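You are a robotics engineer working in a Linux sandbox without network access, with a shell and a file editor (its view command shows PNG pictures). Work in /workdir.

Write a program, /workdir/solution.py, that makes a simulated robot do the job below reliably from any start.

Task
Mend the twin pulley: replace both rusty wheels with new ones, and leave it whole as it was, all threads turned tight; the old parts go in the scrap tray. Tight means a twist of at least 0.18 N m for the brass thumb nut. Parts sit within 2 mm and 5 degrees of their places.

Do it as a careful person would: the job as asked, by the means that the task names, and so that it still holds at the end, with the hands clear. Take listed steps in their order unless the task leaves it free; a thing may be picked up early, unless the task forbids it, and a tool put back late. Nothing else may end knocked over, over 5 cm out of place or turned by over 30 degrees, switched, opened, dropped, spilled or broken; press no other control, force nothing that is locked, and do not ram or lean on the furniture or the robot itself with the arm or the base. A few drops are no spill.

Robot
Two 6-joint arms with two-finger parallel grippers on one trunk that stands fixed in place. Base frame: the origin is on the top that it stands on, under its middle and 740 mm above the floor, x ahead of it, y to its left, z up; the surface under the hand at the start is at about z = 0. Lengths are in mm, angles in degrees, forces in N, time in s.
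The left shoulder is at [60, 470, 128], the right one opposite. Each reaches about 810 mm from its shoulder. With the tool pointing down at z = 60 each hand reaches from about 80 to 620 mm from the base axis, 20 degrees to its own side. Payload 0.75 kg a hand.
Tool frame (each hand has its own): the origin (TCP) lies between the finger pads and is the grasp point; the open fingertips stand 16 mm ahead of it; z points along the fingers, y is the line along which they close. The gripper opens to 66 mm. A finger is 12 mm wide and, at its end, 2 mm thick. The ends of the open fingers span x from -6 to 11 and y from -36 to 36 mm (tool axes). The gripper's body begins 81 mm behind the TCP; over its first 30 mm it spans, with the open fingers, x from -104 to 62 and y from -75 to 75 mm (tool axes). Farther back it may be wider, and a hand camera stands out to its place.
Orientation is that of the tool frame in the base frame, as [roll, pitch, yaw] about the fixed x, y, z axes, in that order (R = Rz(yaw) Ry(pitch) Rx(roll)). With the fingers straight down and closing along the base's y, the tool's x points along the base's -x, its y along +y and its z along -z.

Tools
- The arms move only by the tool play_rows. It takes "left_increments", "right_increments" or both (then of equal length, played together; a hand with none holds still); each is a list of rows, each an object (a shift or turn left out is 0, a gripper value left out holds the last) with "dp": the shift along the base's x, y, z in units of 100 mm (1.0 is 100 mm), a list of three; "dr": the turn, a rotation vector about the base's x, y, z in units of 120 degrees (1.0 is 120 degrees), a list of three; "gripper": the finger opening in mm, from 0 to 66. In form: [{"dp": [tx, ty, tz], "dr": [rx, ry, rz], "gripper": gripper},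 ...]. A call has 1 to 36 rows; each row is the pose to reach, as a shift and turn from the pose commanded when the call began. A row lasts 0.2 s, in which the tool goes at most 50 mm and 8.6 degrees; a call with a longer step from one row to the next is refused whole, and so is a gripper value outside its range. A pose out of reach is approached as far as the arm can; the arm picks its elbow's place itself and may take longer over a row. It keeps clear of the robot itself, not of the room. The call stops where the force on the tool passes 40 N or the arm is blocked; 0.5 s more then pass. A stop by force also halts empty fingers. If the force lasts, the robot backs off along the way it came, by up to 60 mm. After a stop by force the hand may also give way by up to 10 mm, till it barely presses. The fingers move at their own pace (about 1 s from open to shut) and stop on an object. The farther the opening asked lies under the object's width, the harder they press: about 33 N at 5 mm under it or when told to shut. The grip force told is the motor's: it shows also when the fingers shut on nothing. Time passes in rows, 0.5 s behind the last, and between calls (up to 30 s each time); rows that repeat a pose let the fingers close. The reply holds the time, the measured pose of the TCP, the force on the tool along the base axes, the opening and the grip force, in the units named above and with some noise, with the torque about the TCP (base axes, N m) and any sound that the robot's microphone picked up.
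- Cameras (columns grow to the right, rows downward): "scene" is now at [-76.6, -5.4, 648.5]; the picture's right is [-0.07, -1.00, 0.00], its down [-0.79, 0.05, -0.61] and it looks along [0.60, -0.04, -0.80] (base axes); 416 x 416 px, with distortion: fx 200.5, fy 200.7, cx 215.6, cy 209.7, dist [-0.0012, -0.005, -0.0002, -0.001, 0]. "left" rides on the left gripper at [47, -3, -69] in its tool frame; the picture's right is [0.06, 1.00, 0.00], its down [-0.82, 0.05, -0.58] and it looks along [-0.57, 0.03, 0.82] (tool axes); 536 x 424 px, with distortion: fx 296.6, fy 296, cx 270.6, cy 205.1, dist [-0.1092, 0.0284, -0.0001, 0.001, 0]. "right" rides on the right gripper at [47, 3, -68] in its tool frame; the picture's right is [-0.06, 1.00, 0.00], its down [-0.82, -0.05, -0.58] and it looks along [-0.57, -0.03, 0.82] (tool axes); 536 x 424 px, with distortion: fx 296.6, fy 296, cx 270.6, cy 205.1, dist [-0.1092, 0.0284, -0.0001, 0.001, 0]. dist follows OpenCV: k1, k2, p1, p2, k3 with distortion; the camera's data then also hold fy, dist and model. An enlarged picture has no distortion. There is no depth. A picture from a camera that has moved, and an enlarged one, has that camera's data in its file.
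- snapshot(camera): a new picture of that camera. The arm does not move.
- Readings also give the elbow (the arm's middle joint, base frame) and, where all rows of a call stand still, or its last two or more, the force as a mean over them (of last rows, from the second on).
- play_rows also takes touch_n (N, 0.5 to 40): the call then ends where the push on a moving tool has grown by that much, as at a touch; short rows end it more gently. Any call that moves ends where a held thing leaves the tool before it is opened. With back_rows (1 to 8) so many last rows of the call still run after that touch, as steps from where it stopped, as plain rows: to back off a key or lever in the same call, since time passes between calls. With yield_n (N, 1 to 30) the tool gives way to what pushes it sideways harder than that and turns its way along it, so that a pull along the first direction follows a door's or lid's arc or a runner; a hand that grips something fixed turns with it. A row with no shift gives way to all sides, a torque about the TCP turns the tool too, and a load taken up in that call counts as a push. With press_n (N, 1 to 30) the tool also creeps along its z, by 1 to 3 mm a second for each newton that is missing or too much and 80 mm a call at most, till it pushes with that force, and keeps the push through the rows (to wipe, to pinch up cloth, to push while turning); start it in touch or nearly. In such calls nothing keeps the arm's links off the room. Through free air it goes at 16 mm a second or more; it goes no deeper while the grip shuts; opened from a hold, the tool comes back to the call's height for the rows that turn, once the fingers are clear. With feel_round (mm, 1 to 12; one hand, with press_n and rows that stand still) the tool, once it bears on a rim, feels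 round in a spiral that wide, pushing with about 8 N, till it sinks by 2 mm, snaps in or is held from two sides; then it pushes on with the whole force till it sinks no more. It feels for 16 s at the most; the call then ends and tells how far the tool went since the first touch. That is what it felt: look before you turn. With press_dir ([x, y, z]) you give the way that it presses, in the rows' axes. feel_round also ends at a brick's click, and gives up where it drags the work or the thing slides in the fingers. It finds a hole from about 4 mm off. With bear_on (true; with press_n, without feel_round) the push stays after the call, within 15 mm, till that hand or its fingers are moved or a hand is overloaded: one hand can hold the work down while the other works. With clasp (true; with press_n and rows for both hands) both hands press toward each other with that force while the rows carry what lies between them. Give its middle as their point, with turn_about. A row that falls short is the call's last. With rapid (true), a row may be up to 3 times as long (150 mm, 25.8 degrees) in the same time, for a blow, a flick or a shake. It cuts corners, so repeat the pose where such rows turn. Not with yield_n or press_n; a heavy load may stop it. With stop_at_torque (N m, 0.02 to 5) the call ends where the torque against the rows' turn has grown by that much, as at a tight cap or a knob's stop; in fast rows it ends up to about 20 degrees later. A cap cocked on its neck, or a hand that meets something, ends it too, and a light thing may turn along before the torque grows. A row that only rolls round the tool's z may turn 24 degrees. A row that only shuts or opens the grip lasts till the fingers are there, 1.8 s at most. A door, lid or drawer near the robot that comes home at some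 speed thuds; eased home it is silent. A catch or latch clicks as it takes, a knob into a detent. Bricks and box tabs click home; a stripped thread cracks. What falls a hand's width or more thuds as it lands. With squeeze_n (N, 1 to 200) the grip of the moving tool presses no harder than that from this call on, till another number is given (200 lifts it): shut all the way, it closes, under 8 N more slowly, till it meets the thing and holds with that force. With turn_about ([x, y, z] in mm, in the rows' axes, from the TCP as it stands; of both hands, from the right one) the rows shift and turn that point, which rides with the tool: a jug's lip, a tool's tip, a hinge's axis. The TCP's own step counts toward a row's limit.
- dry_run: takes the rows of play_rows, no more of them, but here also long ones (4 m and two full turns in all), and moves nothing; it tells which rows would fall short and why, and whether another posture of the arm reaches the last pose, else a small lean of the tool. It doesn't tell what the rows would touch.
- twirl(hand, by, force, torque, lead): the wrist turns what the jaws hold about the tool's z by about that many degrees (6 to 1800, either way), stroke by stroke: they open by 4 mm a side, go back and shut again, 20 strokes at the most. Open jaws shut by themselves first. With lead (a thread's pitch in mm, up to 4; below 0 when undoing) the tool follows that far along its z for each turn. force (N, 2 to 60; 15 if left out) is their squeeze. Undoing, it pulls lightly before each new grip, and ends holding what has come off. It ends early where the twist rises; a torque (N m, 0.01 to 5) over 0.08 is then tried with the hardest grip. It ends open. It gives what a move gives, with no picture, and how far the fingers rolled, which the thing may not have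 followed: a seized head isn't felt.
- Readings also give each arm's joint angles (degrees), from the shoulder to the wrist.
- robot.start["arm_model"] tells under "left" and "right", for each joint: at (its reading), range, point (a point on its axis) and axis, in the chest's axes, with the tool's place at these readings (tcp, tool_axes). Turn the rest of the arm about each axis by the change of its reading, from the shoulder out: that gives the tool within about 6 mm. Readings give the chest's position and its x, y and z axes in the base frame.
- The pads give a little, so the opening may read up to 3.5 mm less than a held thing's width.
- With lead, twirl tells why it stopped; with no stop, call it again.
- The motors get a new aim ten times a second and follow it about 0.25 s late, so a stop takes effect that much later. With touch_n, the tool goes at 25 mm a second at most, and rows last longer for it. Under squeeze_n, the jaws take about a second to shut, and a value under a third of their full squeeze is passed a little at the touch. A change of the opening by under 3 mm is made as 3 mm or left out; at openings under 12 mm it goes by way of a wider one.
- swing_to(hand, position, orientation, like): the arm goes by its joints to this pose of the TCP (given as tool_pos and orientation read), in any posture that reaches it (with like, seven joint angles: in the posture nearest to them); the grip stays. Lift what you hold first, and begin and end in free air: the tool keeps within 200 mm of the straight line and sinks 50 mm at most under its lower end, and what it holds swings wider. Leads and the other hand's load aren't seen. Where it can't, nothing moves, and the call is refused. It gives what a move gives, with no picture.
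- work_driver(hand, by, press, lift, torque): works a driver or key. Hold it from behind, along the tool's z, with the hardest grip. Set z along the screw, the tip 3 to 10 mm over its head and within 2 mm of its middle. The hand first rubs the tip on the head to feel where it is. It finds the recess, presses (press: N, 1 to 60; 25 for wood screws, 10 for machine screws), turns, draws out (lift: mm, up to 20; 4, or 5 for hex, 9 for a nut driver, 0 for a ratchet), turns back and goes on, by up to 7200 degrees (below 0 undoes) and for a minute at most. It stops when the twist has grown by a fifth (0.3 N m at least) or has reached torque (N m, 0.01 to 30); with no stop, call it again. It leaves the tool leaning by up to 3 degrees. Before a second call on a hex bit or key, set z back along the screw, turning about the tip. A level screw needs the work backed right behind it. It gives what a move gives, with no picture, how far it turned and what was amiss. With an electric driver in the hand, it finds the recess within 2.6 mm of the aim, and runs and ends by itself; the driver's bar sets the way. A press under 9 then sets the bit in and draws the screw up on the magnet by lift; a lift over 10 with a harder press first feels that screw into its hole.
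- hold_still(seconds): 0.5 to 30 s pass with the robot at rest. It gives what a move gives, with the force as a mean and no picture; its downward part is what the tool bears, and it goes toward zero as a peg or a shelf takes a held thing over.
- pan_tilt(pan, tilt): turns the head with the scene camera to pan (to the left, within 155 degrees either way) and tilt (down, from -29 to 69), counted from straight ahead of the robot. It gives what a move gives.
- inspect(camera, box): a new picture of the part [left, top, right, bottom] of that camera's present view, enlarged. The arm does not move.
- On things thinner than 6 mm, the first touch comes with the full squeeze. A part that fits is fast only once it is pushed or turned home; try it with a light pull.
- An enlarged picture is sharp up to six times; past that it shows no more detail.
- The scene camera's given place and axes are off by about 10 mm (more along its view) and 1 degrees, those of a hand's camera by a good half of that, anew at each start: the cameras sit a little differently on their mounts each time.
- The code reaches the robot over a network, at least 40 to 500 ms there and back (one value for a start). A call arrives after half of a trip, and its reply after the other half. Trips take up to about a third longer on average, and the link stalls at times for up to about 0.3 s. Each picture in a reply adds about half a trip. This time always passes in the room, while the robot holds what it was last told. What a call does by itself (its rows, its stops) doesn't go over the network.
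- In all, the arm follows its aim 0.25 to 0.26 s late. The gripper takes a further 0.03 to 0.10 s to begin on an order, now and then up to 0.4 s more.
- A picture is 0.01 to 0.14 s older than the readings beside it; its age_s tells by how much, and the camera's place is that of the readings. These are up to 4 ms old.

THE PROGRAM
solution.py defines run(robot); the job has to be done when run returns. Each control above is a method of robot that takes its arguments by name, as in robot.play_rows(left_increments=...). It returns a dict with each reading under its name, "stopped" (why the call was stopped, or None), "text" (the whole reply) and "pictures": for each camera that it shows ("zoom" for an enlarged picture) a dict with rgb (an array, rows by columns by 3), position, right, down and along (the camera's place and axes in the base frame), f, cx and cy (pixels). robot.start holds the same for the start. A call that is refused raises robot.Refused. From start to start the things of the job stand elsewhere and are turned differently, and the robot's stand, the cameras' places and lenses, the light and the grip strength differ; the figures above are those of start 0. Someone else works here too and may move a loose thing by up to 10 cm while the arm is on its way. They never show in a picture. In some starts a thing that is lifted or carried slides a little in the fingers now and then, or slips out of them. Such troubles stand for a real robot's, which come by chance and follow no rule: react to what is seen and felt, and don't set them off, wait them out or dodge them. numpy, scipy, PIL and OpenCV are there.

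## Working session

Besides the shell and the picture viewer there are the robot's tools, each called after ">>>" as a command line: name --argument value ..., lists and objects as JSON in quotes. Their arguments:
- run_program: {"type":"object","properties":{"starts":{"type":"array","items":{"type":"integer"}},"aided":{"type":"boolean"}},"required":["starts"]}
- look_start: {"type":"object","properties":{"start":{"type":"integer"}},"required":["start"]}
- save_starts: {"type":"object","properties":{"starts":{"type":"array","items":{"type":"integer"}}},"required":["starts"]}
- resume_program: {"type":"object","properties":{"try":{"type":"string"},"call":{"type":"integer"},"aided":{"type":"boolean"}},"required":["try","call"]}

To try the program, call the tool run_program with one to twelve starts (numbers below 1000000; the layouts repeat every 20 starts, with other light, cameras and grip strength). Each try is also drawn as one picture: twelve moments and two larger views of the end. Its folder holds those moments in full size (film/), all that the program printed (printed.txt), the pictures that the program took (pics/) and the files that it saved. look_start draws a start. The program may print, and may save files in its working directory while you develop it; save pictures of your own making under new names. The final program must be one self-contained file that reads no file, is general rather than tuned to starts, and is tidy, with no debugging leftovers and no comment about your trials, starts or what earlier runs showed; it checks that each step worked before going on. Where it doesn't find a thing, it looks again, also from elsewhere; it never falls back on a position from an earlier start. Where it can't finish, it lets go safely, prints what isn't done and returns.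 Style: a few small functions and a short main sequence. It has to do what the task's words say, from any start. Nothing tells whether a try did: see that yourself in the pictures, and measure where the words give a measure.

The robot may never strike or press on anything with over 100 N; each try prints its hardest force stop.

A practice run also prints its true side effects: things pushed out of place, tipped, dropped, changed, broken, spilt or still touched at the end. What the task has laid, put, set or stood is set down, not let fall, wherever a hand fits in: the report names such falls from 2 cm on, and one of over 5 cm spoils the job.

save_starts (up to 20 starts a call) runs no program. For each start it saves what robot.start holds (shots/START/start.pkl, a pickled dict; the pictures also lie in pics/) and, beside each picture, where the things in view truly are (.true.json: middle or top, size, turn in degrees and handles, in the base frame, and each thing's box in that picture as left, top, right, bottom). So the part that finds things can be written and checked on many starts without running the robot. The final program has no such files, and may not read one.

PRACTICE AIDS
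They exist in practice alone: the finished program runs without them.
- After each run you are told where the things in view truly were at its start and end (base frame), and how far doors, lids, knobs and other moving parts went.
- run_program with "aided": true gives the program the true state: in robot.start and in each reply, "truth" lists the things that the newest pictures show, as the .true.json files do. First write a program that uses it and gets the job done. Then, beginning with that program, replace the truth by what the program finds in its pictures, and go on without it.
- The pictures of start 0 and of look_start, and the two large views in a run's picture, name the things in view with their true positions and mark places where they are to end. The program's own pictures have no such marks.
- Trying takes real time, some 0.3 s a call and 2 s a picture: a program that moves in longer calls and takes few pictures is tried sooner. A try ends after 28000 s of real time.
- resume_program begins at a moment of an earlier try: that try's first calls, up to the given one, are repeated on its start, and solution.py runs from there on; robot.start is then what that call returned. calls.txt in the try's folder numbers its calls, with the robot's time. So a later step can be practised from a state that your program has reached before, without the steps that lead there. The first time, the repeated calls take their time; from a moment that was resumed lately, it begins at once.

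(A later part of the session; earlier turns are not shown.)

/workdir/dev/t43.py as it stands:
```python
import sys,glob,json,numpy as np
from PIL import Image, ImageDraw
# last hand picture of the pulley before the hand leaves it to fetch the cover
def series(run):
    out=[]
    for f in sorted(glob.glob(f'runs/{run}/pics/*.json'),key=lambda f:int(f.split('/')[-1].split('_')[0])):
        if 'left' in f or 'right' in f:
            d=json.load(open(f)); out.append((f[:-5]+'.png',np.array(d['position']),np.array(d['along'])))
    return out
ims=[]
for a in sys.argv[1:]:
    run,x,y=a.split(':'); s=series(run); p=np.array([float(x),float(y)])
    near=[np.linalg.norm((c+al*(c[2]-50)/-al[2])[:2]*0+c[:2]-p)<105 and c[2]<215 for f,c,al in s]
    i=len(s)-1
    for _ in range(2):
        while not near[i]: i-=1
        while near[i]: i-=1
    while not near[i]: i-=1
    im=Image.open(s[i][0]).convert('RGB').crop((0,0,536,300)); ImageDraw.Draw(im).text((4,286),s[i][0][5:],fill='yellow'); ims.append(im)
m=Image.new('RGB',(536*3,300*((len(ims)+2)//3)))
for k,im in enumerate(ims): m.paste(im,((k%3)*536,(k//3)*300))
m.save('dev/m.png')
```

View /workdir/dev/m.png

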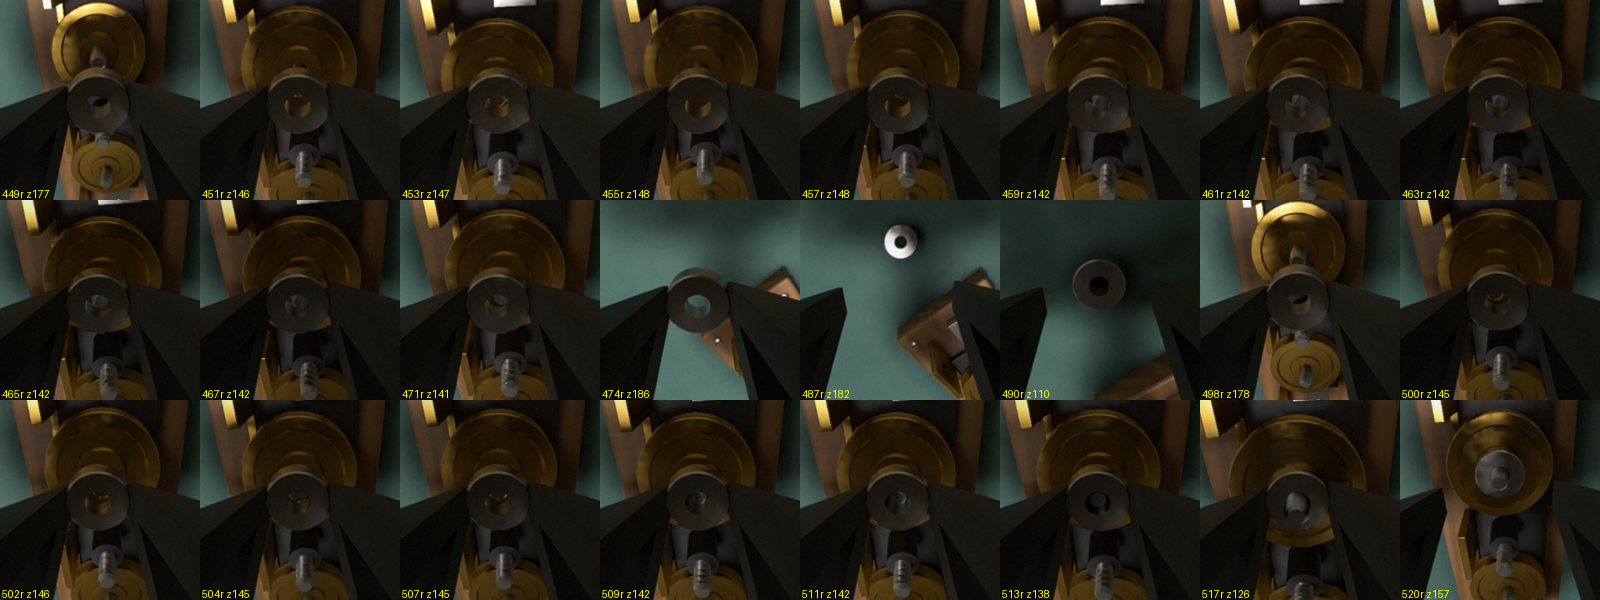

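View /workdir/dev/m2.png

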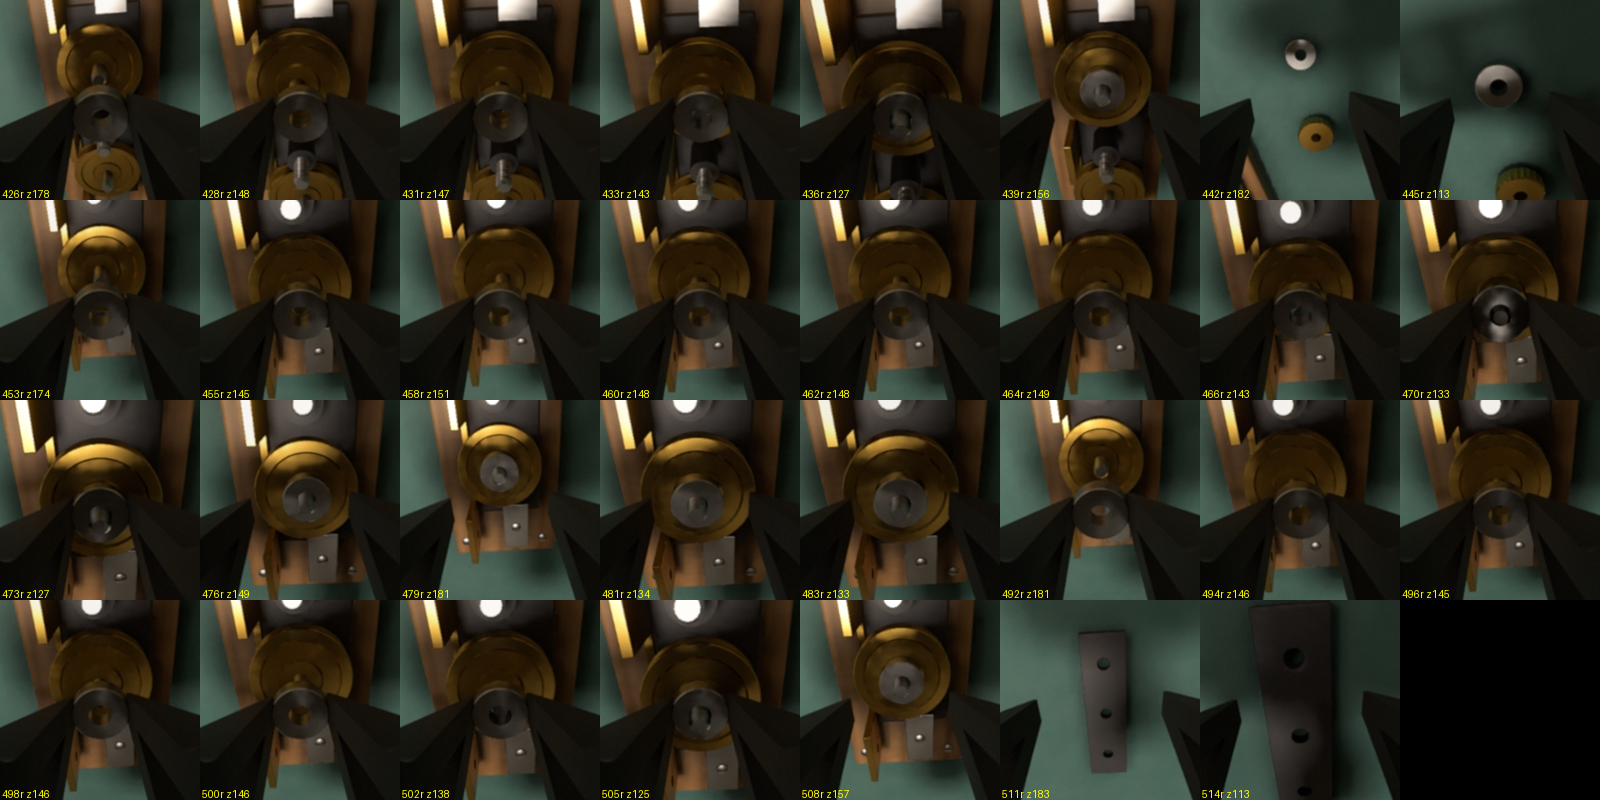

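>>> run_program --starts '[4000,4021,4045,4066,4089,4110,4133,4157,4176,4183,4219,4231]'

```text
start 4000: the program ran to its end; ended at 810 s after 607 calls; force stops 0; side effects: none; picture: runs/050_start4000/film.png
truly, at the start (base frame, mm): new wheel middle [276.0, -268.0, 6.0], turned -166.0 degrees; new wheel middle [141.0, -208.0, 6.0], turned -126.0 degrees; pulley cover plate middle [290.0, -80.0, 53.0], turned -90.0 degrees; brass thumb nut middle [290.0, -80.0, 64.0], turned -90.0 degrees; rusty wheel middle [290.0, -40.0, 34.0], turned -90.0 degrees; rusty wheel middle [290.0, -120.0, 34.0], turned -90.0 degrees; scrap tray top [280.0, 230.0, 4.0], turned -90.0 degrees; leaflet middle [529.0, -85.0, 133.0], turned -88.0 degrees; scrap tray middle [280.0, 230.0, 14.0], turned -90.0 degrees
truly, at the end (base frame, mm): new wheel middle [290.0, -120.0, 34.0], turned -117.0 degrees; steel collar middle [290.0, -40.0, 44.0], turned -91.0 degrees; new wheel middle [290.0, -40.0, 34.0], turned -106.0 degrees; steel collar middle [290.0, -120.0, 44.0], turned -93.0 degrees; pulley cover plate middle [290.0, -80.0, 53.0], turned -90.0 degrees; brass thumb nut middle [290.0, -80.0, 63.0], turned -38.0 degrees; rusty wheel middle [282.0, 190.0, 10.0], turned -90.0 degrees; rusty wheel middle [280.0, 270.0, 10.0], turned -119.0 degrees; scrap tray top [278.0, 230.0, 4.0], turned -90.0 degrees; scrap tray middle [278.0, 230.0, 14.0], turned -90.0 degrees
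the brass thumb nut is tightened with 0.38 N m

start 4021: the program ran to its end; ended at 1080 s after 672 calls; force stops 0; side effects: none; picture: runs/050_start4021/film.png
truly, at the start (base frame, mm): new wheel middle [301.0, -316.0, 6.0], turned 97.0 degrees; new wheel middle [221.0, -216.0, 6.0], turned 111.0 degrees; pulley cover plate middle [290.0, 20.0, 53.0], turned -90.0 degrees; brass thumb nut middle [290.0, 20.0, 64.0], turned -90.0 degrees; rusty wheel middle [290.0, 60.0, 34.0], turned -90.0 degrees; rusty wheel middle [290.0, -20.0, 34.0], turned -90.0 degrees; scrap tray top [280.0, 330.0, 4.0], turned -90.0 degrees; leaflet middle [569.0, -46.0, 133.0], turned -91.0 degrees; scrap tray middle [280.0, 330.0, 14.0], turned -90.0 degrees
truly, at the end (base frame, mm): new wheel middle [290.0, -20.0, 34.0], turned 166.0 degrees; new wheel middle [290.0, 60.0, 34.0], turned 107.0 degrees; pulley cover plate middle [290.0, 20.0, 53.0], turned -90.0 degrees; brass thumb nut middle [290.0, 20.0, 63.0], turned -38.0 degrees; rusty wheel middle [280.0, 292.0, 10.0], turned -90.0 degrees; rusty wheel middle [283.0, 374.0, 10.0], turned -91.0 degrees; scrap tray top [280.0, 330.0, 4.0], turned -90.0 degrees; scrap tray middle [280.0, 330.0, 14.0], turned -90.0 degrees
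the new wheel is no longer under the hand
the brass thumb nut is tightened with 0.36 N m

start 4045: the program ran to its end; ended at 809 s after 660 calls; force stops 0; side effects: none; picture: runs/050_start4045/film.png
truly, at the start (base frame, mm): new wheel middle [189.0, -32.0, 6.0], turned 54.0 degrees; new wheel middle [295.0, -272.0, 6.0], turned -42.0 degrees; pulley cover plate middle [290.0, 20.0, 53.0], turned -90.0 degrees; brass thumb nut middle [290.0, 20.0, 64.0], turned -90.0 degrees; rusty wheel middle [290.0, 60.0, 34.0], turned -90.0 degrees; rusty wheel middle [290.0, -20.0, 34.0], turned -90.0 degrees; scrap tray top [280.0, 330.0, 4.0], turned -90.0 degrees; scrap tray middle [280.0, 330.0, 14.0], turned -90.0 degrees; leaflet middle [541.0, 55.0, 133.0], turned -83.0 degrees
truly, at the end (base frame, mm): new wheel middle [290.0, 60.0, 34.0], turned 45.0 degrees; new wheel middle [290.0, -20.0, 34.0], turned 15.0 degrees; pulley cover plate middle [290.0, 20.0, 53.0], turned -90.0 degrees; brass thumb nut middle [290.0, 20.0, 63.0], turned -37.0 degrees; rusty wheel middle [289.0, 291.0, 10.0], turned -87.0 degrees; rusty wheel middle [284.0, 372.0, 10.0], turned -84.0 degrees; scrap tray top [280.0, 330.0, 4.0], turned -90.0 degrees; scrap tray middle [280.0, 330.0, 14.0], turned -90.0 degrees
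the new wheel slipped in the left hand
the brass thumb nut is tightened with 0.42 N m

start 4066: the program ran to its end; ended at 710 s after 604 calls; force stops 0; side effects: none; picture: runs/050_start4066/film.png
truly, at the start (base frame, mm): new wheel middle [363.0, -149.0, 6.0], turned -42.0 degrees; new wheel middle [154.0, 27.0, 6.0], turned 163.0 degrees; pulley cover plate middle [340.0, 70.0, 53.0], turned -90.0 degrees; brass thumb nut middle [340.0, 70.0, 64.0], turned -90.0 degrees; rusty wheel middle [340.0, 110.0, 34.0], turned -90.0 degrees; rusty wheel middle [340.0, 30.0, 34.0], turned -90.0 degrees; scrap tray top [330.0, 380.0, 4.0], turned -90.0 degrees; leaflet middle [535.0, -43.0, 133.0], turned -89.0 degrees; scrap tray middle [330.0, 380.0, 14.0], turned -90.0 degrees
truly, at the end (base frame, mm): new wheel middle [340.0, 30.0, 34.0], turned -14.0 degrees; new wheel middle [340.0, 110.0, 34.0], turned 150.0 degrees; pulley cover plate middle [340.0, 70.0, 53.0], turned -90.0 degrees; brass thumb nut middle [340.0, 70.0, 63.0], turned -45.0 degrees; rusty wheel middle [329.0, 339.0, 10.0], turned 90.0 degrees; rusty wheel middle [330.0, 417.0, 10.0], turned -90.0 degrees; scrap tray top [330.0, 380.0, 4.0], turned -90.0 degrees; scrap tray middle [330.0, 380.0, 14.0], turned -90.0 degrees
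the brass thumb nut is tightened with 0.42 N m

start 4089: the program ran to its end; ended at 1191 s after 784 calls; force stops 0; side effects: none; picture: runs/050_start4089/film.png
truly, at the start (base frame, mm): new wheel middle [328.0, -219.0, 6.0], turned 74.0 degrees; new wheel middle [260.0, -307.0, 6.0], turned 51.0 degrees; pulley cover plate middle [340.0, -30.0, 53.0], turned -90.0 degrees; brass thumb nut middle [340.0, -30.0, 64.0], turned -90.0 degrees; rusty wheel middle [340.0, 10.0, 34.0], turned -90.0 degrees; rusty wheel middle [340.0, -70.0, 34.0], turned -90.0 degrees; scrap tray top [330.0, 280.0, 4.0], turned -90.0 degrees; scrap tray middle [330.0, 280.0, 14.0], turned -90.0 degrees; leaflet middle [601.0, -37.0, 133.0], turned -100.0 degrees
truly, at the end (base frame, mm): new wheel middle [340.0, 10.0, 34.0], turned 128.0 degrees; steel collar middle [340.0, 10.0, 44.0], turned -83.0 degrees; new wheel middle [340.0, -70.0, 34.0], turned 102.0 degrees; steel collar middle [340.0, -70.0, 44.0], turned -89.0 degrees; pulley cover plate middle [340.0, -30.0, 53.0], turned -90.0 degrees; brass thumb nut middle [340.0, -30.0, 63.0], turned -37.0 degrees; rusty wheel middle [329.0, 231.0, 10.0], turned -135.0 degrees; rusty wheel middle [331.0, 312.0, 10.0], turned -131.0 degrees; scrap tray top [328.0, 280.0, 4.0], turned -89.0 degrees; scrap tray middle [328.0, 280.0, 14.0], turned -89.0 degrees
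the right arm was unable to get there
the rusty wheel slipped in the left hand
the rusty wheel is nowhere to be seen
the rusty wheel is nowhere to be seen
the brass thumb nut is tightened with 0.38 N m

start 4110: the program ran to its end; ended at 864 s after 575 calls; force stops 0; side effects: none; picture: runs/050_start4110/film.png
truly, at the start (base frame, mm): new wheel middle [142.0, -340.0, 6.0], turned -57.0 degrees; new wheel middle [247.0, -269.0, 6.0], turned 62.0 degrees; pulley cover plate middle [190.0, -80.0, 53.0], turned -90.0 degrees; brass thumb nut middle [190.0, -80.0, 64.0], turned -90.0 degrees; rusty wheel middle [190.0, -40.0, 34.0], turned -90.0 degrees; rusty wheel middle [190.0, -120.0, 34.0], turned -90.0 degrees; scrap tray top [180.0, 230.0, 4.0], turned -90.0 degrees; leaflet middle [430.0, -180.0, 133.0], turned -89.0 degrees; scrap tray middle [180.0, 230.0, 14.0], turned -90.0 degrees
truly, at the end (base frame, mm): new wheel middle [190.0, -120.0, 34.0], turned -27.0 degrees; steel collar middle [190.0, -40.0, 44.0], turned -73.0 degrees; new wheel middle [190.0, -40.0, 34.0], turned 105.0 degrees; steel collar middle [190.0, -120.0, 44.0], turned -104.0 degrees; pulley cover plate middle [190.0, -80.0, 53.0], turned -90.0 degrees; brass thumb nut middle [190.0, -80.0, 63.0], turned -45.0 degrees; rusty wheel middle [180.0, 190.0, 10.0], turned -91.0 degrees; rusty wheel middle [180.0, 272.0, 10.0], turned 166.0 degrees; scrap tray top [177.0, 230.0, 4.0], turned -89.0 degrees; leaflet middle [430.0, -180.0, 133.0], turned -89.0 degrees; scrap tray middle [177.0, 230.0, 14.0], turned -89.0 degrees
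the brass thumb nut is tightened with 0.33 N m

start 4133: the program ran to its end; ended at 782 s after 630 calls; force stops 0; side effects: none; picture: runs/050_start4133/film.png
truly, at the start (base frame, mm): new wheel middle [273.0, -211.0, 6.0], turned -171.0 degrees; new wheel middle [102.0, -84.0, 6.0], turned 1.0 degrees; pulley cover plate middle [240.0, -30.0, 53.0], turned -90.0 degrees; brass thumb nut middle [240.0, -30.0, 64.0], turned -90.0 degrees; rusty wheel middle [240.0, 10.0, 34.0], turned -90.0 degrees; rusty wheel middle [240.0, -70.0, 34.0], turned -90.0 degrees; scrap tray top [230.0, 280.0, 4.0], turned -90.0 degrees; leaflet middle [492.0, -27.0, 133.0], turned -101.0 degrees; scrap tray middle [230.0, 280.0, 14.0], turned -90.0 degrees
truly, at the end (base frame, mm): new wheel middle [240.0, -70.0, 34.0], turned -132.0 degrees; steel collar middle [240.0, 10.0, 44.0], turned -90.0 degrees; new wheel middle [240.0, 10.0, 34.0], turned 90.0 degrees; steel collar middle [240.0, -70.0, 44.0], turned -91.0 degrees; pulley cover plate middle [240.0, -30.0, 53.0], turned -90.0 degrees; brass thumb nut middle [240.0, -30.0, 63.0], turned -26.0 degrees; rusty wheel middle [227.0, 242.0, 10.0], turned -90.0 degrees; rusty wheel middle [225.0, 321.0, 10.0], turned -109.0 degrees; scrap tray top [224.0, 280.0, 4.0], turned -90.0 degrees; scrap tray middle [224.0, 280.0, 14.0], turned -90.0 degrees
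the brass thumb nut is tightened with 0.34 N m

start 4157: the program ran to its end; ended at 999 s after 681 calls; force stops 0; side effects: none; picture: runs/050_start4157/film.png
truly, at the start (base frame, mm): new wheel middle [329.0, -7.0, 6.0], turned -9.0 degrees; new wheel middle [310.0, -233.0, 6.0], turned -140.0 degrees; pulley cover plate middle [240.0, -30.0, 53.0], turned -90.0 degrees; brass thumb nut middle [240.0, -30.0, 64.0], turned -90.0 degrees; rusty wheel middle [240.0, 10.0, 34.0], turned -90.0 degrees; rusty wheel middle [240.0, -70.0, 34.0], turned -90.0 degrees; scrap tray top [230.0, 280.0, 4.0], turned -90.0 degrees; leaflet middle [501.0, -109.0, 133.0], turned -95.0 degrees; scrap tray middle [230.0, 280.0, 14.0], turned -90.0 degrees
truly, at the end (base frame, mm): new wheel middle [240.0, 10.0, 34.0], turned -69.0 degrees; steel collar middle [240.0, 10.0, 44.0], turned -91.0 degrees; new wheel middle [240.0, -70.0, 34.0], turned -101.0 degrees; steel collar middle [240.0, -70.0, 44.0], turned -46.0 degrees; pulley cover plate middle [240.0, -30.0, 53.0], turned -90.0 degrees; brass thumb nut middle [240.0, -30.0, 63.0], turned -40.0 degrees; rusty wheel middle [230.0, 228.0, 10.0], turned -90.0 degrees; rusty wheel middle [232.0, 309.0, 10.0], turned 165.0 degrees; scrap tray top [230.0, 280.0, 4.0], turned -90.0 degrees; scrap tray middle [230.0, 280.0, 14.0], turned -90.0 degrees; leaflet middle [501.0, -109.0, 133.0], turned -95.0 degrees
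the steel collar slipped in the right hand
the rusty wheel slipped in the left hand
the brass thumb nut is tightened with 0.46 N m

start 4176: the program ran to its end; ended at 837 s after 627 calls; force stops 0; side effects: none; picture: runs/050_start4176/film.png
truly, at the start (base frame, mm): new wheel middle [237.0, -496.0, 6.0], turned 118.0 degrees; new wheel middle [127.0, -296.0, 6.0], turned -162.0 degrees; pulley cover plate middle [140.0, -80.0, 53.0], turned -90.0 degrees; brass thumb nut middle [140.0, -80.0, 64.0], turned -90.0 degrees; rusty wheel middle [140.0, -40.0, 34.0], turned -90.0 degrees; rusty wheel middle [140.0, -120.0, 34.0], turned -90.0 degrees; scrap tray top [130.0, 230.0, 4.0], turned -90.0 degrees; leaflet middle [374.0, -108.0, 133.0], turned -89.0 degrees; scrap tray middle [130.0, 230.0, 14.0], turned -90.0 degrees
truly, at the end (base frame, mm): new wheel middle [140.0, -120.0, 34.0], turned -140.0 degrees; steel collar middle [140.0, -40.0, 44.0], turned -89.0 degrees; new wheel middle [140.0, -40.0, 34.0], turned -24.0 degrees; steel collar middle [140.0, -120.0, 44.0], turned -92.0 degrees; pulley cover plate middle [140.0, -80.0, 53.0], turned -90.0 degrees; brass thumb nut middle [140.0, -80.0, 63.0], turned -36.0 degrees; rusty wheel middle [133.0, 189.0, 10.0], turned -90.0 degrees; rusty wheel middle [126.0, 274.0, 10.0], turned -107.0 degrees; scrap tray top [126.0, 230.0, 4.0], turned -89.0 degrees; scrap tray middle [126.0, 230.0, 14.0], turned -89.0 degrees; leaflet middle [374.0, -108.0, 133.0], turned -89.0 degrees
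the new wheel is no longer under the hand
the brass thumb nut is tightened with 0.38 N m

start 4183: the program ran to its end; ended at 803 s after 604 calls; force stops 0; side effects: none; picture: runs/050_start4183/film.png
truly, at the start (base frame, mm): new wheel middle [137.0, -105.0, 6.0], turned 121.0 degrees; new wheel middle [261.0, -276.0, 6.0], turned -115.0 degrees; pulley cover plate middle [240.0, -80.0, 53.0], turned -90.0 degrees; brass thumb nut middle [240.0, -80.0, 64.0], turned -90.0 degrees; rusty wheel middle [240.0, -40.0, 34.0], turned -90.0 degrees; rusty wheel middle [240.0, -120.0, 34.0], turned -90.0 degrees; scrap tray top [230.0, 230.0, 4.0], turned -90.0 degrees; leaflet middle [502.0, -30.0, 133.0], turned -95.0 degrees; scrap tray middle [230.0, 230.0, 14.0], turned -90.0 degrees
truly, at the end (base frame, mm): new wheel middle [240.0, -40.0, 34.0], turned 135.0 degrees; steel collar middle [240.0, -40.0, 44.0], turned -91.0 degrees; new wheel middle [240.0, -120.0, 34.0], turned -59.0 degrees; steel collar middle [240.0, -120.0, 44.0], turned -90.0 degrees; pulley cover plate middle [240.0, -80.0, 53.0], turned -90.0 degrees; brass thumb nut middle [240.0, -80.0, 63.0], turned -34.0 degrees; rusty wheel middle [232.0, 187.0, 10.0], turned -91.0 degrees; rusty wheel middle [225.0, 271.0, 10.0], turned -108.0 degrees; scrap tray top [224.0, 230.0, 4.0], turned -90.0 degrees; scrap tray middle [224.0, 230.0, 14.0], turned -90.0 degrees
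the brass thumb nut is tightened with 0.44 N m

start 4219: the program ran to its end; ended at 969 s after 605 calls; force stops 0; side effects: none; picture: runs/050_start4219/film.png
truly, at the start (base frame, mm): new wheel middle [158.0, -272.0, 6.0], turned -33.0 degrees; new wheel middle [-7.0, -232.0, 6.0], turned 33.0 degrees; pulley cover plate middle [190.0, -80.0, 53.0], turned -90.0 degrees; brass thumb nut middle [190.0, -80.0, 64.0], turned -90.0 degrees; rusty wheel middle [190.0, -40.0, 34.0], turned -90.0 degrees; rusty wheel middle [190.0, -120.0, 34.0], turned -90.0 degrees; scrap tray top [180.0, 230.0, 4.0], turned -90.0 degrees; leaflet middle [444.0, -127.0, 133.0], turned -92.0 degrees; scrap tray middle [180.0, 230.0, 14.0], turned -90.0 degrees
truly, at the end (base frame, mm): new wheel middle [190.0, -120.0, 34.0], turned -3.0 degrees; steel collar middle [190.0, -40.0, 44.0], turned -89.0 degrees; new wheel middle [190.0, -40.0, 34.0], turned 13.0 degrees; steel collar middle [190.0, -120.0, 44.0], turned -92.0 degrees; pulley cover plate middle [190.0, -80.0, 53.0], turned -90.0 degrees; brass thumb nut middle [190.0, -80.0, 63.0], turned -41.0 degrees; rusty wheel middle [176.0, 194.0, 10.0], turned -89.0 degrees; rusty wheel middle [175.0, 276.0, 10.0], turned 168.0 degrees; scrap tray top [179.0, 230.0, 4.0], turned -90.0 degrees; scrap tray middle [179.0, 230.0, 14.0], turned -90.0 degrees; leaflet middle [444.0, -127.0, 133.0], turned -92.0 degrees
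the brass thumb nut is tightened with 0.38 N m

start 4231: the program ran to its end; ended at 772 s after 579 calls; force stops 0; side effects: none; picture: runs/050_start4231/film.png
truly, at the start (base frame, mm): new wheel middle [303.0, -362.0, 6.0], turned -44.0 degrees; new wheel middle [302.0, -506.0, 6.0], turned 41.0 degrees; pulley cover plate middle [240.0, -80.0, 53.0], turned -90.0 degrees; brass thumb nut middle [240.0, -80.0, 64.0], turned -90.0 degrees; rusty wheel middle [240.0, -40.0, 34.0], turned -90.0 degrees; rusty wheel middle [240.0, -120.0, 34.0], turned -90.0 degrees; scrap tray top [230.0, 230.0, 4.0], turned -90.0 degrees; scrap tray middle [230.0, 230.0, 14.0], turned -90.0 degrees; leaflet middle [442.0, 49.0, 133.0], turned -92.0 degrees
truly, at the end (base frame, mm): new wheel middle [240.0, -40.0, 34.0], turned 26.0 degrees; steel collar middle [240.0, -40.0, 44.0], turned -94.0 degrees; new wheel middle [240.0, -120.0, 34.0], turned 141.0 degrees; steel collar middle [240.0, -120.0, 44.0], turned -90.0 degrees; pulley cover plate middle [240.0, -80.0, 53.0], turned -90.0 degrees; brass thumb nut middle [240.0, -80.0, 63.0], turned -38.0 degrees; rusty wheel middle [232.0, 182.0, 10.0], turned -91.0 degrees; rusty wheel middle [230.0, 263.0, 10.0], turned -113.0 degrees; scrap tray top [230.0, 230.0, 4.0], turned -90.0 degrees; scrap tray middle [230.0, 230.0, 14.0], turned -90.0 degrees
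the brass thumb nut is tightened with 0.46 N m
```

```bash
cd /workdir && cmp solution.py dev/final_049.py && echo same && python3 dev/t43.py 050_start4021:290:20 050_start4045:290:20 050_start4066:340:70; ls runs | tail -14
```

```text
same
049_start3218
049_start3239
050_start4000
050_start4021
050_start4045
050_start4066
050_start4089
050_start4110
050_start4133
050_start4157
050_start4176
050_start4183
050_start4219
050_start4231
```

```bash
cd /workdir && cat runs/050_start4089/printed.txt | head -40; head -40 runs/050_start4089/calls.txt; cat dev/t43.py
```

```text
the right arm was unable to get there
the rusty wheel slipped in the left hand
the rusty wheel is nowhere to be seen
the rusty wheel is nowhere to be seen
the brass thumb nut is tightened with 0.38 N m
1 3.5 s play_rows
2 6.2 s play_rows
3 6.5 s snapshot
4 7.1 s snapshot
5 8.8 s pan_tilt
6 9.1 s inspect
7 9.7 s inspect
8 10.2 s inspect
9 10.6 s inspect
10 11.1 s inspect
11 11.5 s inspect
12 17.2 s play_rows
13 17.6 s snapshot
14 19.9 s snapshot
15 23.9 s play_rows
16 27.3 s play_rows
17 27.6 s snapshot
18 29.9 s snapshot
19 33.7 s play_rows
20 35.0 s pan_tilt
21 35.3 s inspect
22 35.8 s inspect
23 36.3 s inspect
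24 36.7 s inspect
25 37.3 s inspect
26 37.8 s inspect
27 43.7 s play_rows
28 44.0 s snapshot
29 45.4 s play_rows
30 48.0 s play_rows
31 48.3 s snapshot
32 49.7 s play_rows
33 50.1 s snapshot
34 51.5 s play_rows
35 52.7 s play_rows
36 53.9 s play_rows
37 55.1 s play_rows
38 56.3 s play_rows
39 57.7 s play_rows
40 61.7 s play_rows
import sys,glob,json,numpy as np
from PIL import Image, ImageDraw
# last hand picture of the pulley before the hand leaves it to fetch the cover
def series(run):
    out=[]
    for f in sorted(glob.glob(f'runs/{run}/pics/*.json'),key=lambda f:int(f.split('/')[-1].split('_')[0])):
        if 'left' in f or 'right' in f:
            d=json.load(open(f)); out.append((f[:-5]+'.png',np.array(d['position']),np.array(d['along'])))
    return out
ims=[]
for a in sys.argv[1:]:
    run,x,y=a.split(':'); s=series(run); p=np.array([float(x),float(y)])
    near=[np.linalg.norm((c+al*(c[2]-50)/-al[2])[:2]*0+c[:2]-p)<105 and c[2]<215 for f,c,al in s]
    i=len(s)-1
    for _ in range(2):
        while not near[i]: i-=1
        while near[i]: i-=1
    while not near[i]: i-=1
    im=Image.open(s[i][0]).convert('RGB').crop((0,0,536,300)); ImageDraw.Draw(im).text((4,286),s[i][0][5:],fill='yellow'); ims.append(im)
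m=Image.new('RGB',(536*3,300*((len(ims)+2)//3)))
for k,im in enumerate(ims): m.paste(im,((k%3)*536,(k//3)*300))
m.save('dev/m.png')
```

View /workdir/dev/m.png

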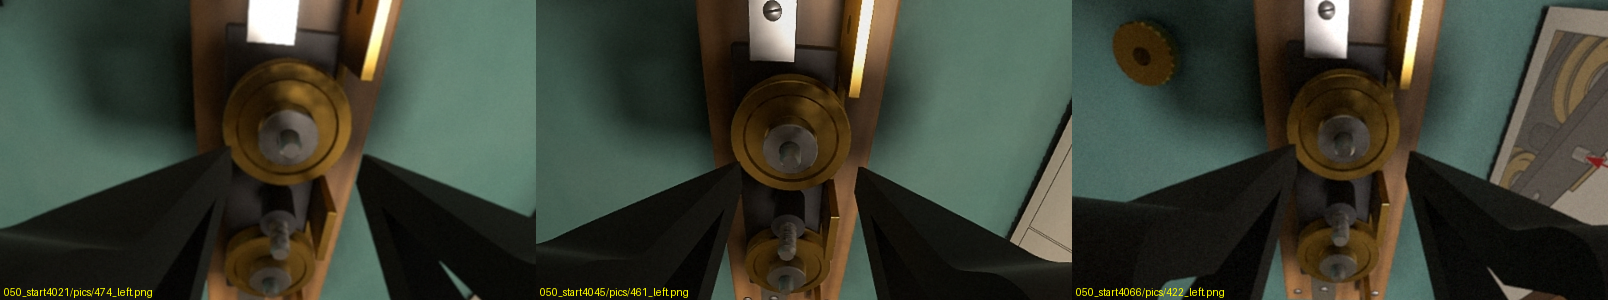

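```bash
cd /workdir && grep -n "unable to get there" -B22 -A6 solution.py | head -120; ls runs/050_start4089 | head; sed -n 40,130p runs/050_start4089/calls.txt | awk '{printf "%s:%s:%s  ", $1,$2,$4} END{print ""}'
```

```text
567-        return agree > 0.93
568-
569-    def play(self, steps, opening=None, **options):
570-        """Play rows that change the joints' commands by these steps, each counted from the present command."""
571-        commands = self.command + np.array(steps)
572-        for first in range(0, len(steps), 36):
573-            start, came_from = self.chain.forward(self.command)[0], self.load
574-            slack = self.command - self.angles - self.lead
575-            poses = [self.chain.forward(command)[0] for command in commands[first:first + 36]]
576-            rows = [{"dp": list((T - start)[:3, 3] / 100), "dr": list(rotvec(T[:3, :3] @ start[:3, :3].T) / 120)}
577-                    for T in poses]
578-            if opening is not None:
579-                rows[0]["gripper"] = float(opening)
580-            reply = self.robot.play_rows(**{self.name + "_increments": rows}, **options)
581-            self.read(reply)
582-            self.command = commands[first + len(rows) - 1]
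583-            self.lead = self.command - self.angles - slack
584-            if reply["stopped"] or "out of reach" in reply["text"]:
585-                self.command, self.lead = self.angles, np.zeros(6)
586-            if self.part and self.part.state != "seated" and not self.grips:
587-                self.lose(came_from)
588-            if reply["stopped"] or norm((self.chain.forward(self.angles)[0] - poses[-1])[:3, 3]) > 40:
589:                raise Trouble(f"the {self.name} arm was {reply['stopped'] or 'unable to get there'}")
590-
591-    def lose(self, came_from):
592-        """Deal with a part that has turned in the fingers or left them, a little way back from where they stopped."""
593-        part, self.part = self.part, None
594-        with suppress(Trouble):
595-            self.play([np.zeros(6)] * 5)
calls.txt
film
film.png
pics
printed.txt
solution.py
40:61.7:play_rows  41:63.2:play_rows  42:64.4:play_rows  43:70.2:play_rows  44:70.5:snapshot  45:71.9:play_rows  46:72.2:snapshot  47:73.7:play_rows  48:74.9:play_rows  49:76.1:play_rows  50:77.3:play_rows  51:78.7:play_rows  52:82.6:play_rows  53:83.8:play_rows  54:85.0:play_rows  55:90.8:play_rows  56:91.1:snapshot  57:92.6:play_rows  58:92.9:snapshot  59:94.3:play_rows  60:94.6:snapshot  61:96.0:play_rows  62:97.4:play_rows  63:101.2:play_rows  64:102.5:play_rows  65:103.7:play_rows  66:109.7:play_rows  67:110.0:snapshot  68:111.4:play_rows  69:111.7:snapshot  70:113.1:play_rows  71:114.4:play_rows  72:115.6:play_rows  73:116.8:play_rows  74:118.0:play_rows  75:119.2:play_rows  76:120.6:play_rows  77:124.5:play_rows  78:125.7:play_rows  79:127.0:play_rows  80:133.0:play_rows  81:133.3:snapshot  82:134.7:play_rows  83:135.0:snapshot  84:136.5:play_rows  85:137.7:play_rows  86:138.9:play_rows  87:140.3:play_rows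  88:144.1:play_rows  89:145.6:play_rows  90:146.9:play_rows  91:152.7:play_rows  92:153.0:snapshot  93:154.4:play_rows  94:154.8:snapshot  95:156.2:play_rows  96:156.5:snapshot  97:157.9:play_rows  98:159.1:play_rows  99:160.3:play_rows  100:161.8:play_rows  101:165.6:play_rows  102:166.8:play_rows  103:168.0:play_rows  104:169.2:play_rows  105:170.5:play_rows  106:171.9:play_rows  107:173.1:play_rows  108:174.3:play_rows  109:178.8:play_rows  110:179.1:snapshot  111:180.4:play_rows  112:183.0:play_rows  113:183.4:snapshot  114:184.8:play_rows  115:185.1:snapshot  116:186.5:play_rows  117:186.8:snapshot  118:188.2:play_rows  119:188.5:snapshot  120:189.9:play_rows  121:191.3:play_rows  122:195.1:play_rows  123:196.3:play_rows  124:197.6:play_rows  125:198.8:play_rows  126:199.1:snapshot  127:200.7:play_rows  128:204.6:play_rows  129:204.9:snapshot  130:207.1:play_rows  
```

```bash
cd /workdir && python3 -m pyflakes solution.py 2>&1 | head; grep -n -i -E "open\(|pickle|truth|debug|imwrite|\.save\(|trial|start [0-9]|practice" solution.py | head -20; sed -n '/^def run(/,$p' solution.py; head -30 solution.py
```

```text
python3.13: No module named pyflakes
def run(robot):
    bench = Bench(robot)
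    nut, cover = Part("brass thumb nut", NUT, (0, 0, 57)), Part("cover plate", COVER, (0, 0, 49))
    collars = [Part("steel collar", COLLAR, (0, y, 40)) for y in (-PIN_Y, PIN_Y)]
    old_wheels = [Part("rusty wheel", WHEEL, (0, y, 28), red=True) for y in (-PIN_Y, PIN_Y)]
    new_wheels = [Part("new wheel", WHEEL, (0, y, 28)) for y in (-PIN_Y, PIN_Y)]

    steps = [(check_cameras,), (find_pulley, nut, cover, *collars, *old_wheels), (find_tray_and_spares, *new_wheels)]
    steps += [(unscrew, nut)] + [(set_aside, part) for part in (nut, cover, *collars)]
    steps += [(scrap, wheel) for wheel in old_wheels]
    steps += [(put_on, part) for part in (*new_wheels, *collars, cover)] + [(screw_on, nut)]
    while steps and persist(bench, *steps[0]):
        steps.pop(0)
    withdraw(bench)
    for step, *parts in steps:
        print("not done:", step.__name__.replace("_", " "), ", ".join(part.name for part in parts))
"""Mend the twin pulley: take it apart, swap the rusty wheels for new ones and build it up again.

Poses are 4 x 4 matrices in mm and degrees.  The joint readings are only roughly true, so every fine move is
guided by a hand camera: edge models of the fingers, the pulley and the parts are fitted to its pictures.
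"""
from contextlib import suppress
from dataclasses import dataclass
from itertools import product

import cv2
import numpy as np
from numpy.linalg import inv, norm
from scipy.spatial.transform import Rotation


class Trouble(Exception):
    """A step did not work."""


# ---------------------------------------------------------------- poses

def pose(p=(0, 0, 0), turn=np.eye(3)):
    T = np.eye(4)
    T[:3, :3], T[:3, 3] = turn, p
    return T


def spin(vector):
    return Rotation.from_rotvec(vector, degrees=True).as_matrix()
```

```bash
cd /workdir && for r in runs/050_start*; do echo -n "$r: "; head -8 $r/calls.txt | awk '{printf "%s:%s ", $2,$4} END{print ""}'; done; grep -n "^def check_cameras" -A28 solution.py; grep -n "def bend_elbow" -A14 solution.py; grep -n "^def persist" -A28 solution.py; ls runs/050_start4089/pics | head -12
```

```text
runs/050_start4000: 3.5:play_rows 5.3:play_rows 5.5:snapshot 5.9:snapshot 7.4:pan_tilt 7.5:inspect 7.8:inspect 8.1:inspect 
runs/050_start4021: 3.2:play_rows 6.1:play_rows 6.6:snapshot 7.4:snapshot 9.2:pan_tilt 9.7:inspect 10.2:inspect 10.9:inspect 
runs/050_start4045: 2.6:play_rows 5.4:play_rows 5.5:snapshot 5.8:snapshot 7.2:pan_tilt 7.2:inspect 7.4:inspect 7.5:inspect 
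runs/050_start4066: 2.2:play_rows 5.4:play_rows 5.4:snapshot 5.7:snapshot 7.0:pan_tilt 7.0:inspect 7.1:inspect 7.2:inspect 
runs/050_start4089: 3.5:play_rows 6.2:play_rows 6.5:snapshot 7.1:snapshot 8.8:pan_tilt 9.1:inspect 9.7:inspect 10.2:inspect 
runs/050_start4110: 1.9:play_rows 3.5:play_rows 3.8:snapshot 4.4:snapshot 6.1:pan_tilt 6.4:inspect 6.8:inspect 7.2:inspect 
runs/050_start4133: 3.2:play_rows 5.8:play_rows 5.9:snapshot 6.2:snapshot 7.6:pan_tilt 7.6:inspect 7.8:inspect 7.9:inspect 
runs/050_start4157: 3.3:play_rows 6.3:play_rows 6.6:snapshot 7.2:snapshot 9.0:pan_tilt 9.3:inspect 9.8:inspect 10.2:inspect 
runs/050_start4176: 1.8:play_rows 3.7:play_rows 3.9:snapshot 4.1:snapshot 5.6:pan_tilt 5.8:inspect 6.0:inspect 6.2:inspect 
runs/050_start4183: 3.6:play_rows 6.1:play_rows 6.3:snapshot 6.7:snapshot 8.1:pan_tilt 8.3:inspect 8.5:inspect 8.7:inspect 
runs/050_start4219: 2.0:play_rows 3.9:play_rows 4.3:snapshot 5.1:snapshot 7.0:pan_tilt 7.3:inspect 7.9:inspect 8.5:inspect 
runs/050_start4231: 1.9:play_rows 3.7:play_rows 3.9:snapshot 4.3:snapshot 5.8:pan_tilt 6.0:inspect 6.2:inspect 6.5:inspect 
1093:def check_cameras(bench):
1094-    """Take the hands up and aside, and find how their cameras sit."""
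1095-    bench.rest()
1096-    for hand in bench.hands:
1097-        if not hand.calibrate():
1098-            hand.roll(35)
1099-            raise Trouble(f"the {hand.name} camera does not make out its fingers")
1100-
1101-
1102-def find_pulley(bench, *parts):
1103-    """Find the pulley with the scene camera and both hands' cameras; their difference corrects the scene camera."""
1104-    for pan in PANS:
1105-        for bench.pulley in bench.survey(pan).find(FRAME)[:1]:
1106-            for hand in bench.hands:
1107-                bench.sight_from_afar(hand)
1108-            bench.scene_error = pose((*np.mean([hand.shift[:2] for hand in bench.hands], axis=0), 0))
1109-            bench.pulley, bench.parts = inv(bench.scene_error) @ bench.pulley, list(parts)
1110-            for hand in bench.hands:
1111-                hand.shift -= bench.scene_error[:3, 3]
1112-            for part in parts:
1113-                part.state, part.place = "seated", bench.seat(part)
1114-            return
1115-    raise Trouble("the pulley is not in sight")
1116-
1117-
1118-def find_tray_and_spares(bench, *wheels):
1119-    """Find the scrap tray and the two new wheels, and map the free room on the mat."""
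1120-    for pan in PANS:
1121-        plan, bench.tray = bench.survey(pan), None
628:    def bend_elbow(self):
629-        """Draw the hand in.  A straight elbow may bend the wrong way, unless the fingers first tip inward until the
630-        wrist meets its stop."""
631-        inward = -60 * heading(self.bearing(self.tool[:2, 3]))
632-        T = pose((*inward, 15)) @ self.chain.forward(self.command)[0]
633-        with suppress(Trouble):
634-            self.play(np.outer(np.arange(3, 46, 3), np.eye(6)[4]))
635-        turn = Rotation.from_matrix(T[:3, :3]).as_euler("xyz", degrees=True)
636-        self.read(self.robot.swing_to(hand=self.name, position=list(T[:3, 3]), orientation=list(turn)))
637-        self.command, self.lead = self.chain.solve(T, self.angles), np.zeros(6)
638-        if self.elbow_locked:
639-            raise Trouble(f"the {self.name} elbow does not bend")
640-
641-    def move(self, goal, pace=None, **options):
642-        """Take the tool to the goal at up to pace mm a row; the wrist rolls the way that it can."""
1491:def persist(bench, step, *parts):
1492-    """Do a step; after trouble, empty the hands, find what fell and try again.  Tells whether it got done."""
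1493-    for attempt in range(9):
1494-        try:
1495-            for hand in bench.hands if attempt else ():
1496-                empty(bench, hand)
1497-            for part in bench.parts:
1498-                if part.state == "lost" or part.state == "fallen" and part.setbacks:
1499-                    recover(bench, part)
1500-            step(bench, *parts)
1501-            return True
1502-        except (Trouble, bench.robot.Refused) as trouble:
1503-            print(trouble)
1504-            for part in parts:
1505-                part.setbacks += 1
1506-    return False
1507-
1508-
1509-def withdraw(bench):
1510-    """Leave the hands empty and clear; a part that cannot be put away is lowered until it rests, and let go."""
1511-    for hand in bench.hands:
1512-        with suppress(Trouble, bench.robot.Refused):
1513-            empty(bench, hand)
1514-        with suppress(Trouble, bench.robot.Refused):
1515-            if hand.part:
1516-                hand.feel(hand.load[2, 3] + 10)
1517-                hand.release()
1518-    with suppress(Trouble, bench.robot.Refused):
1519-        bench.rest()
000_left.json
000_left.png
000_right.json
000_right.png
000_scene.json
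000_scene.png
004_left.json
004_left.png
005_right.json
005_right.png
007_zoom.json
007_zoom.png
```

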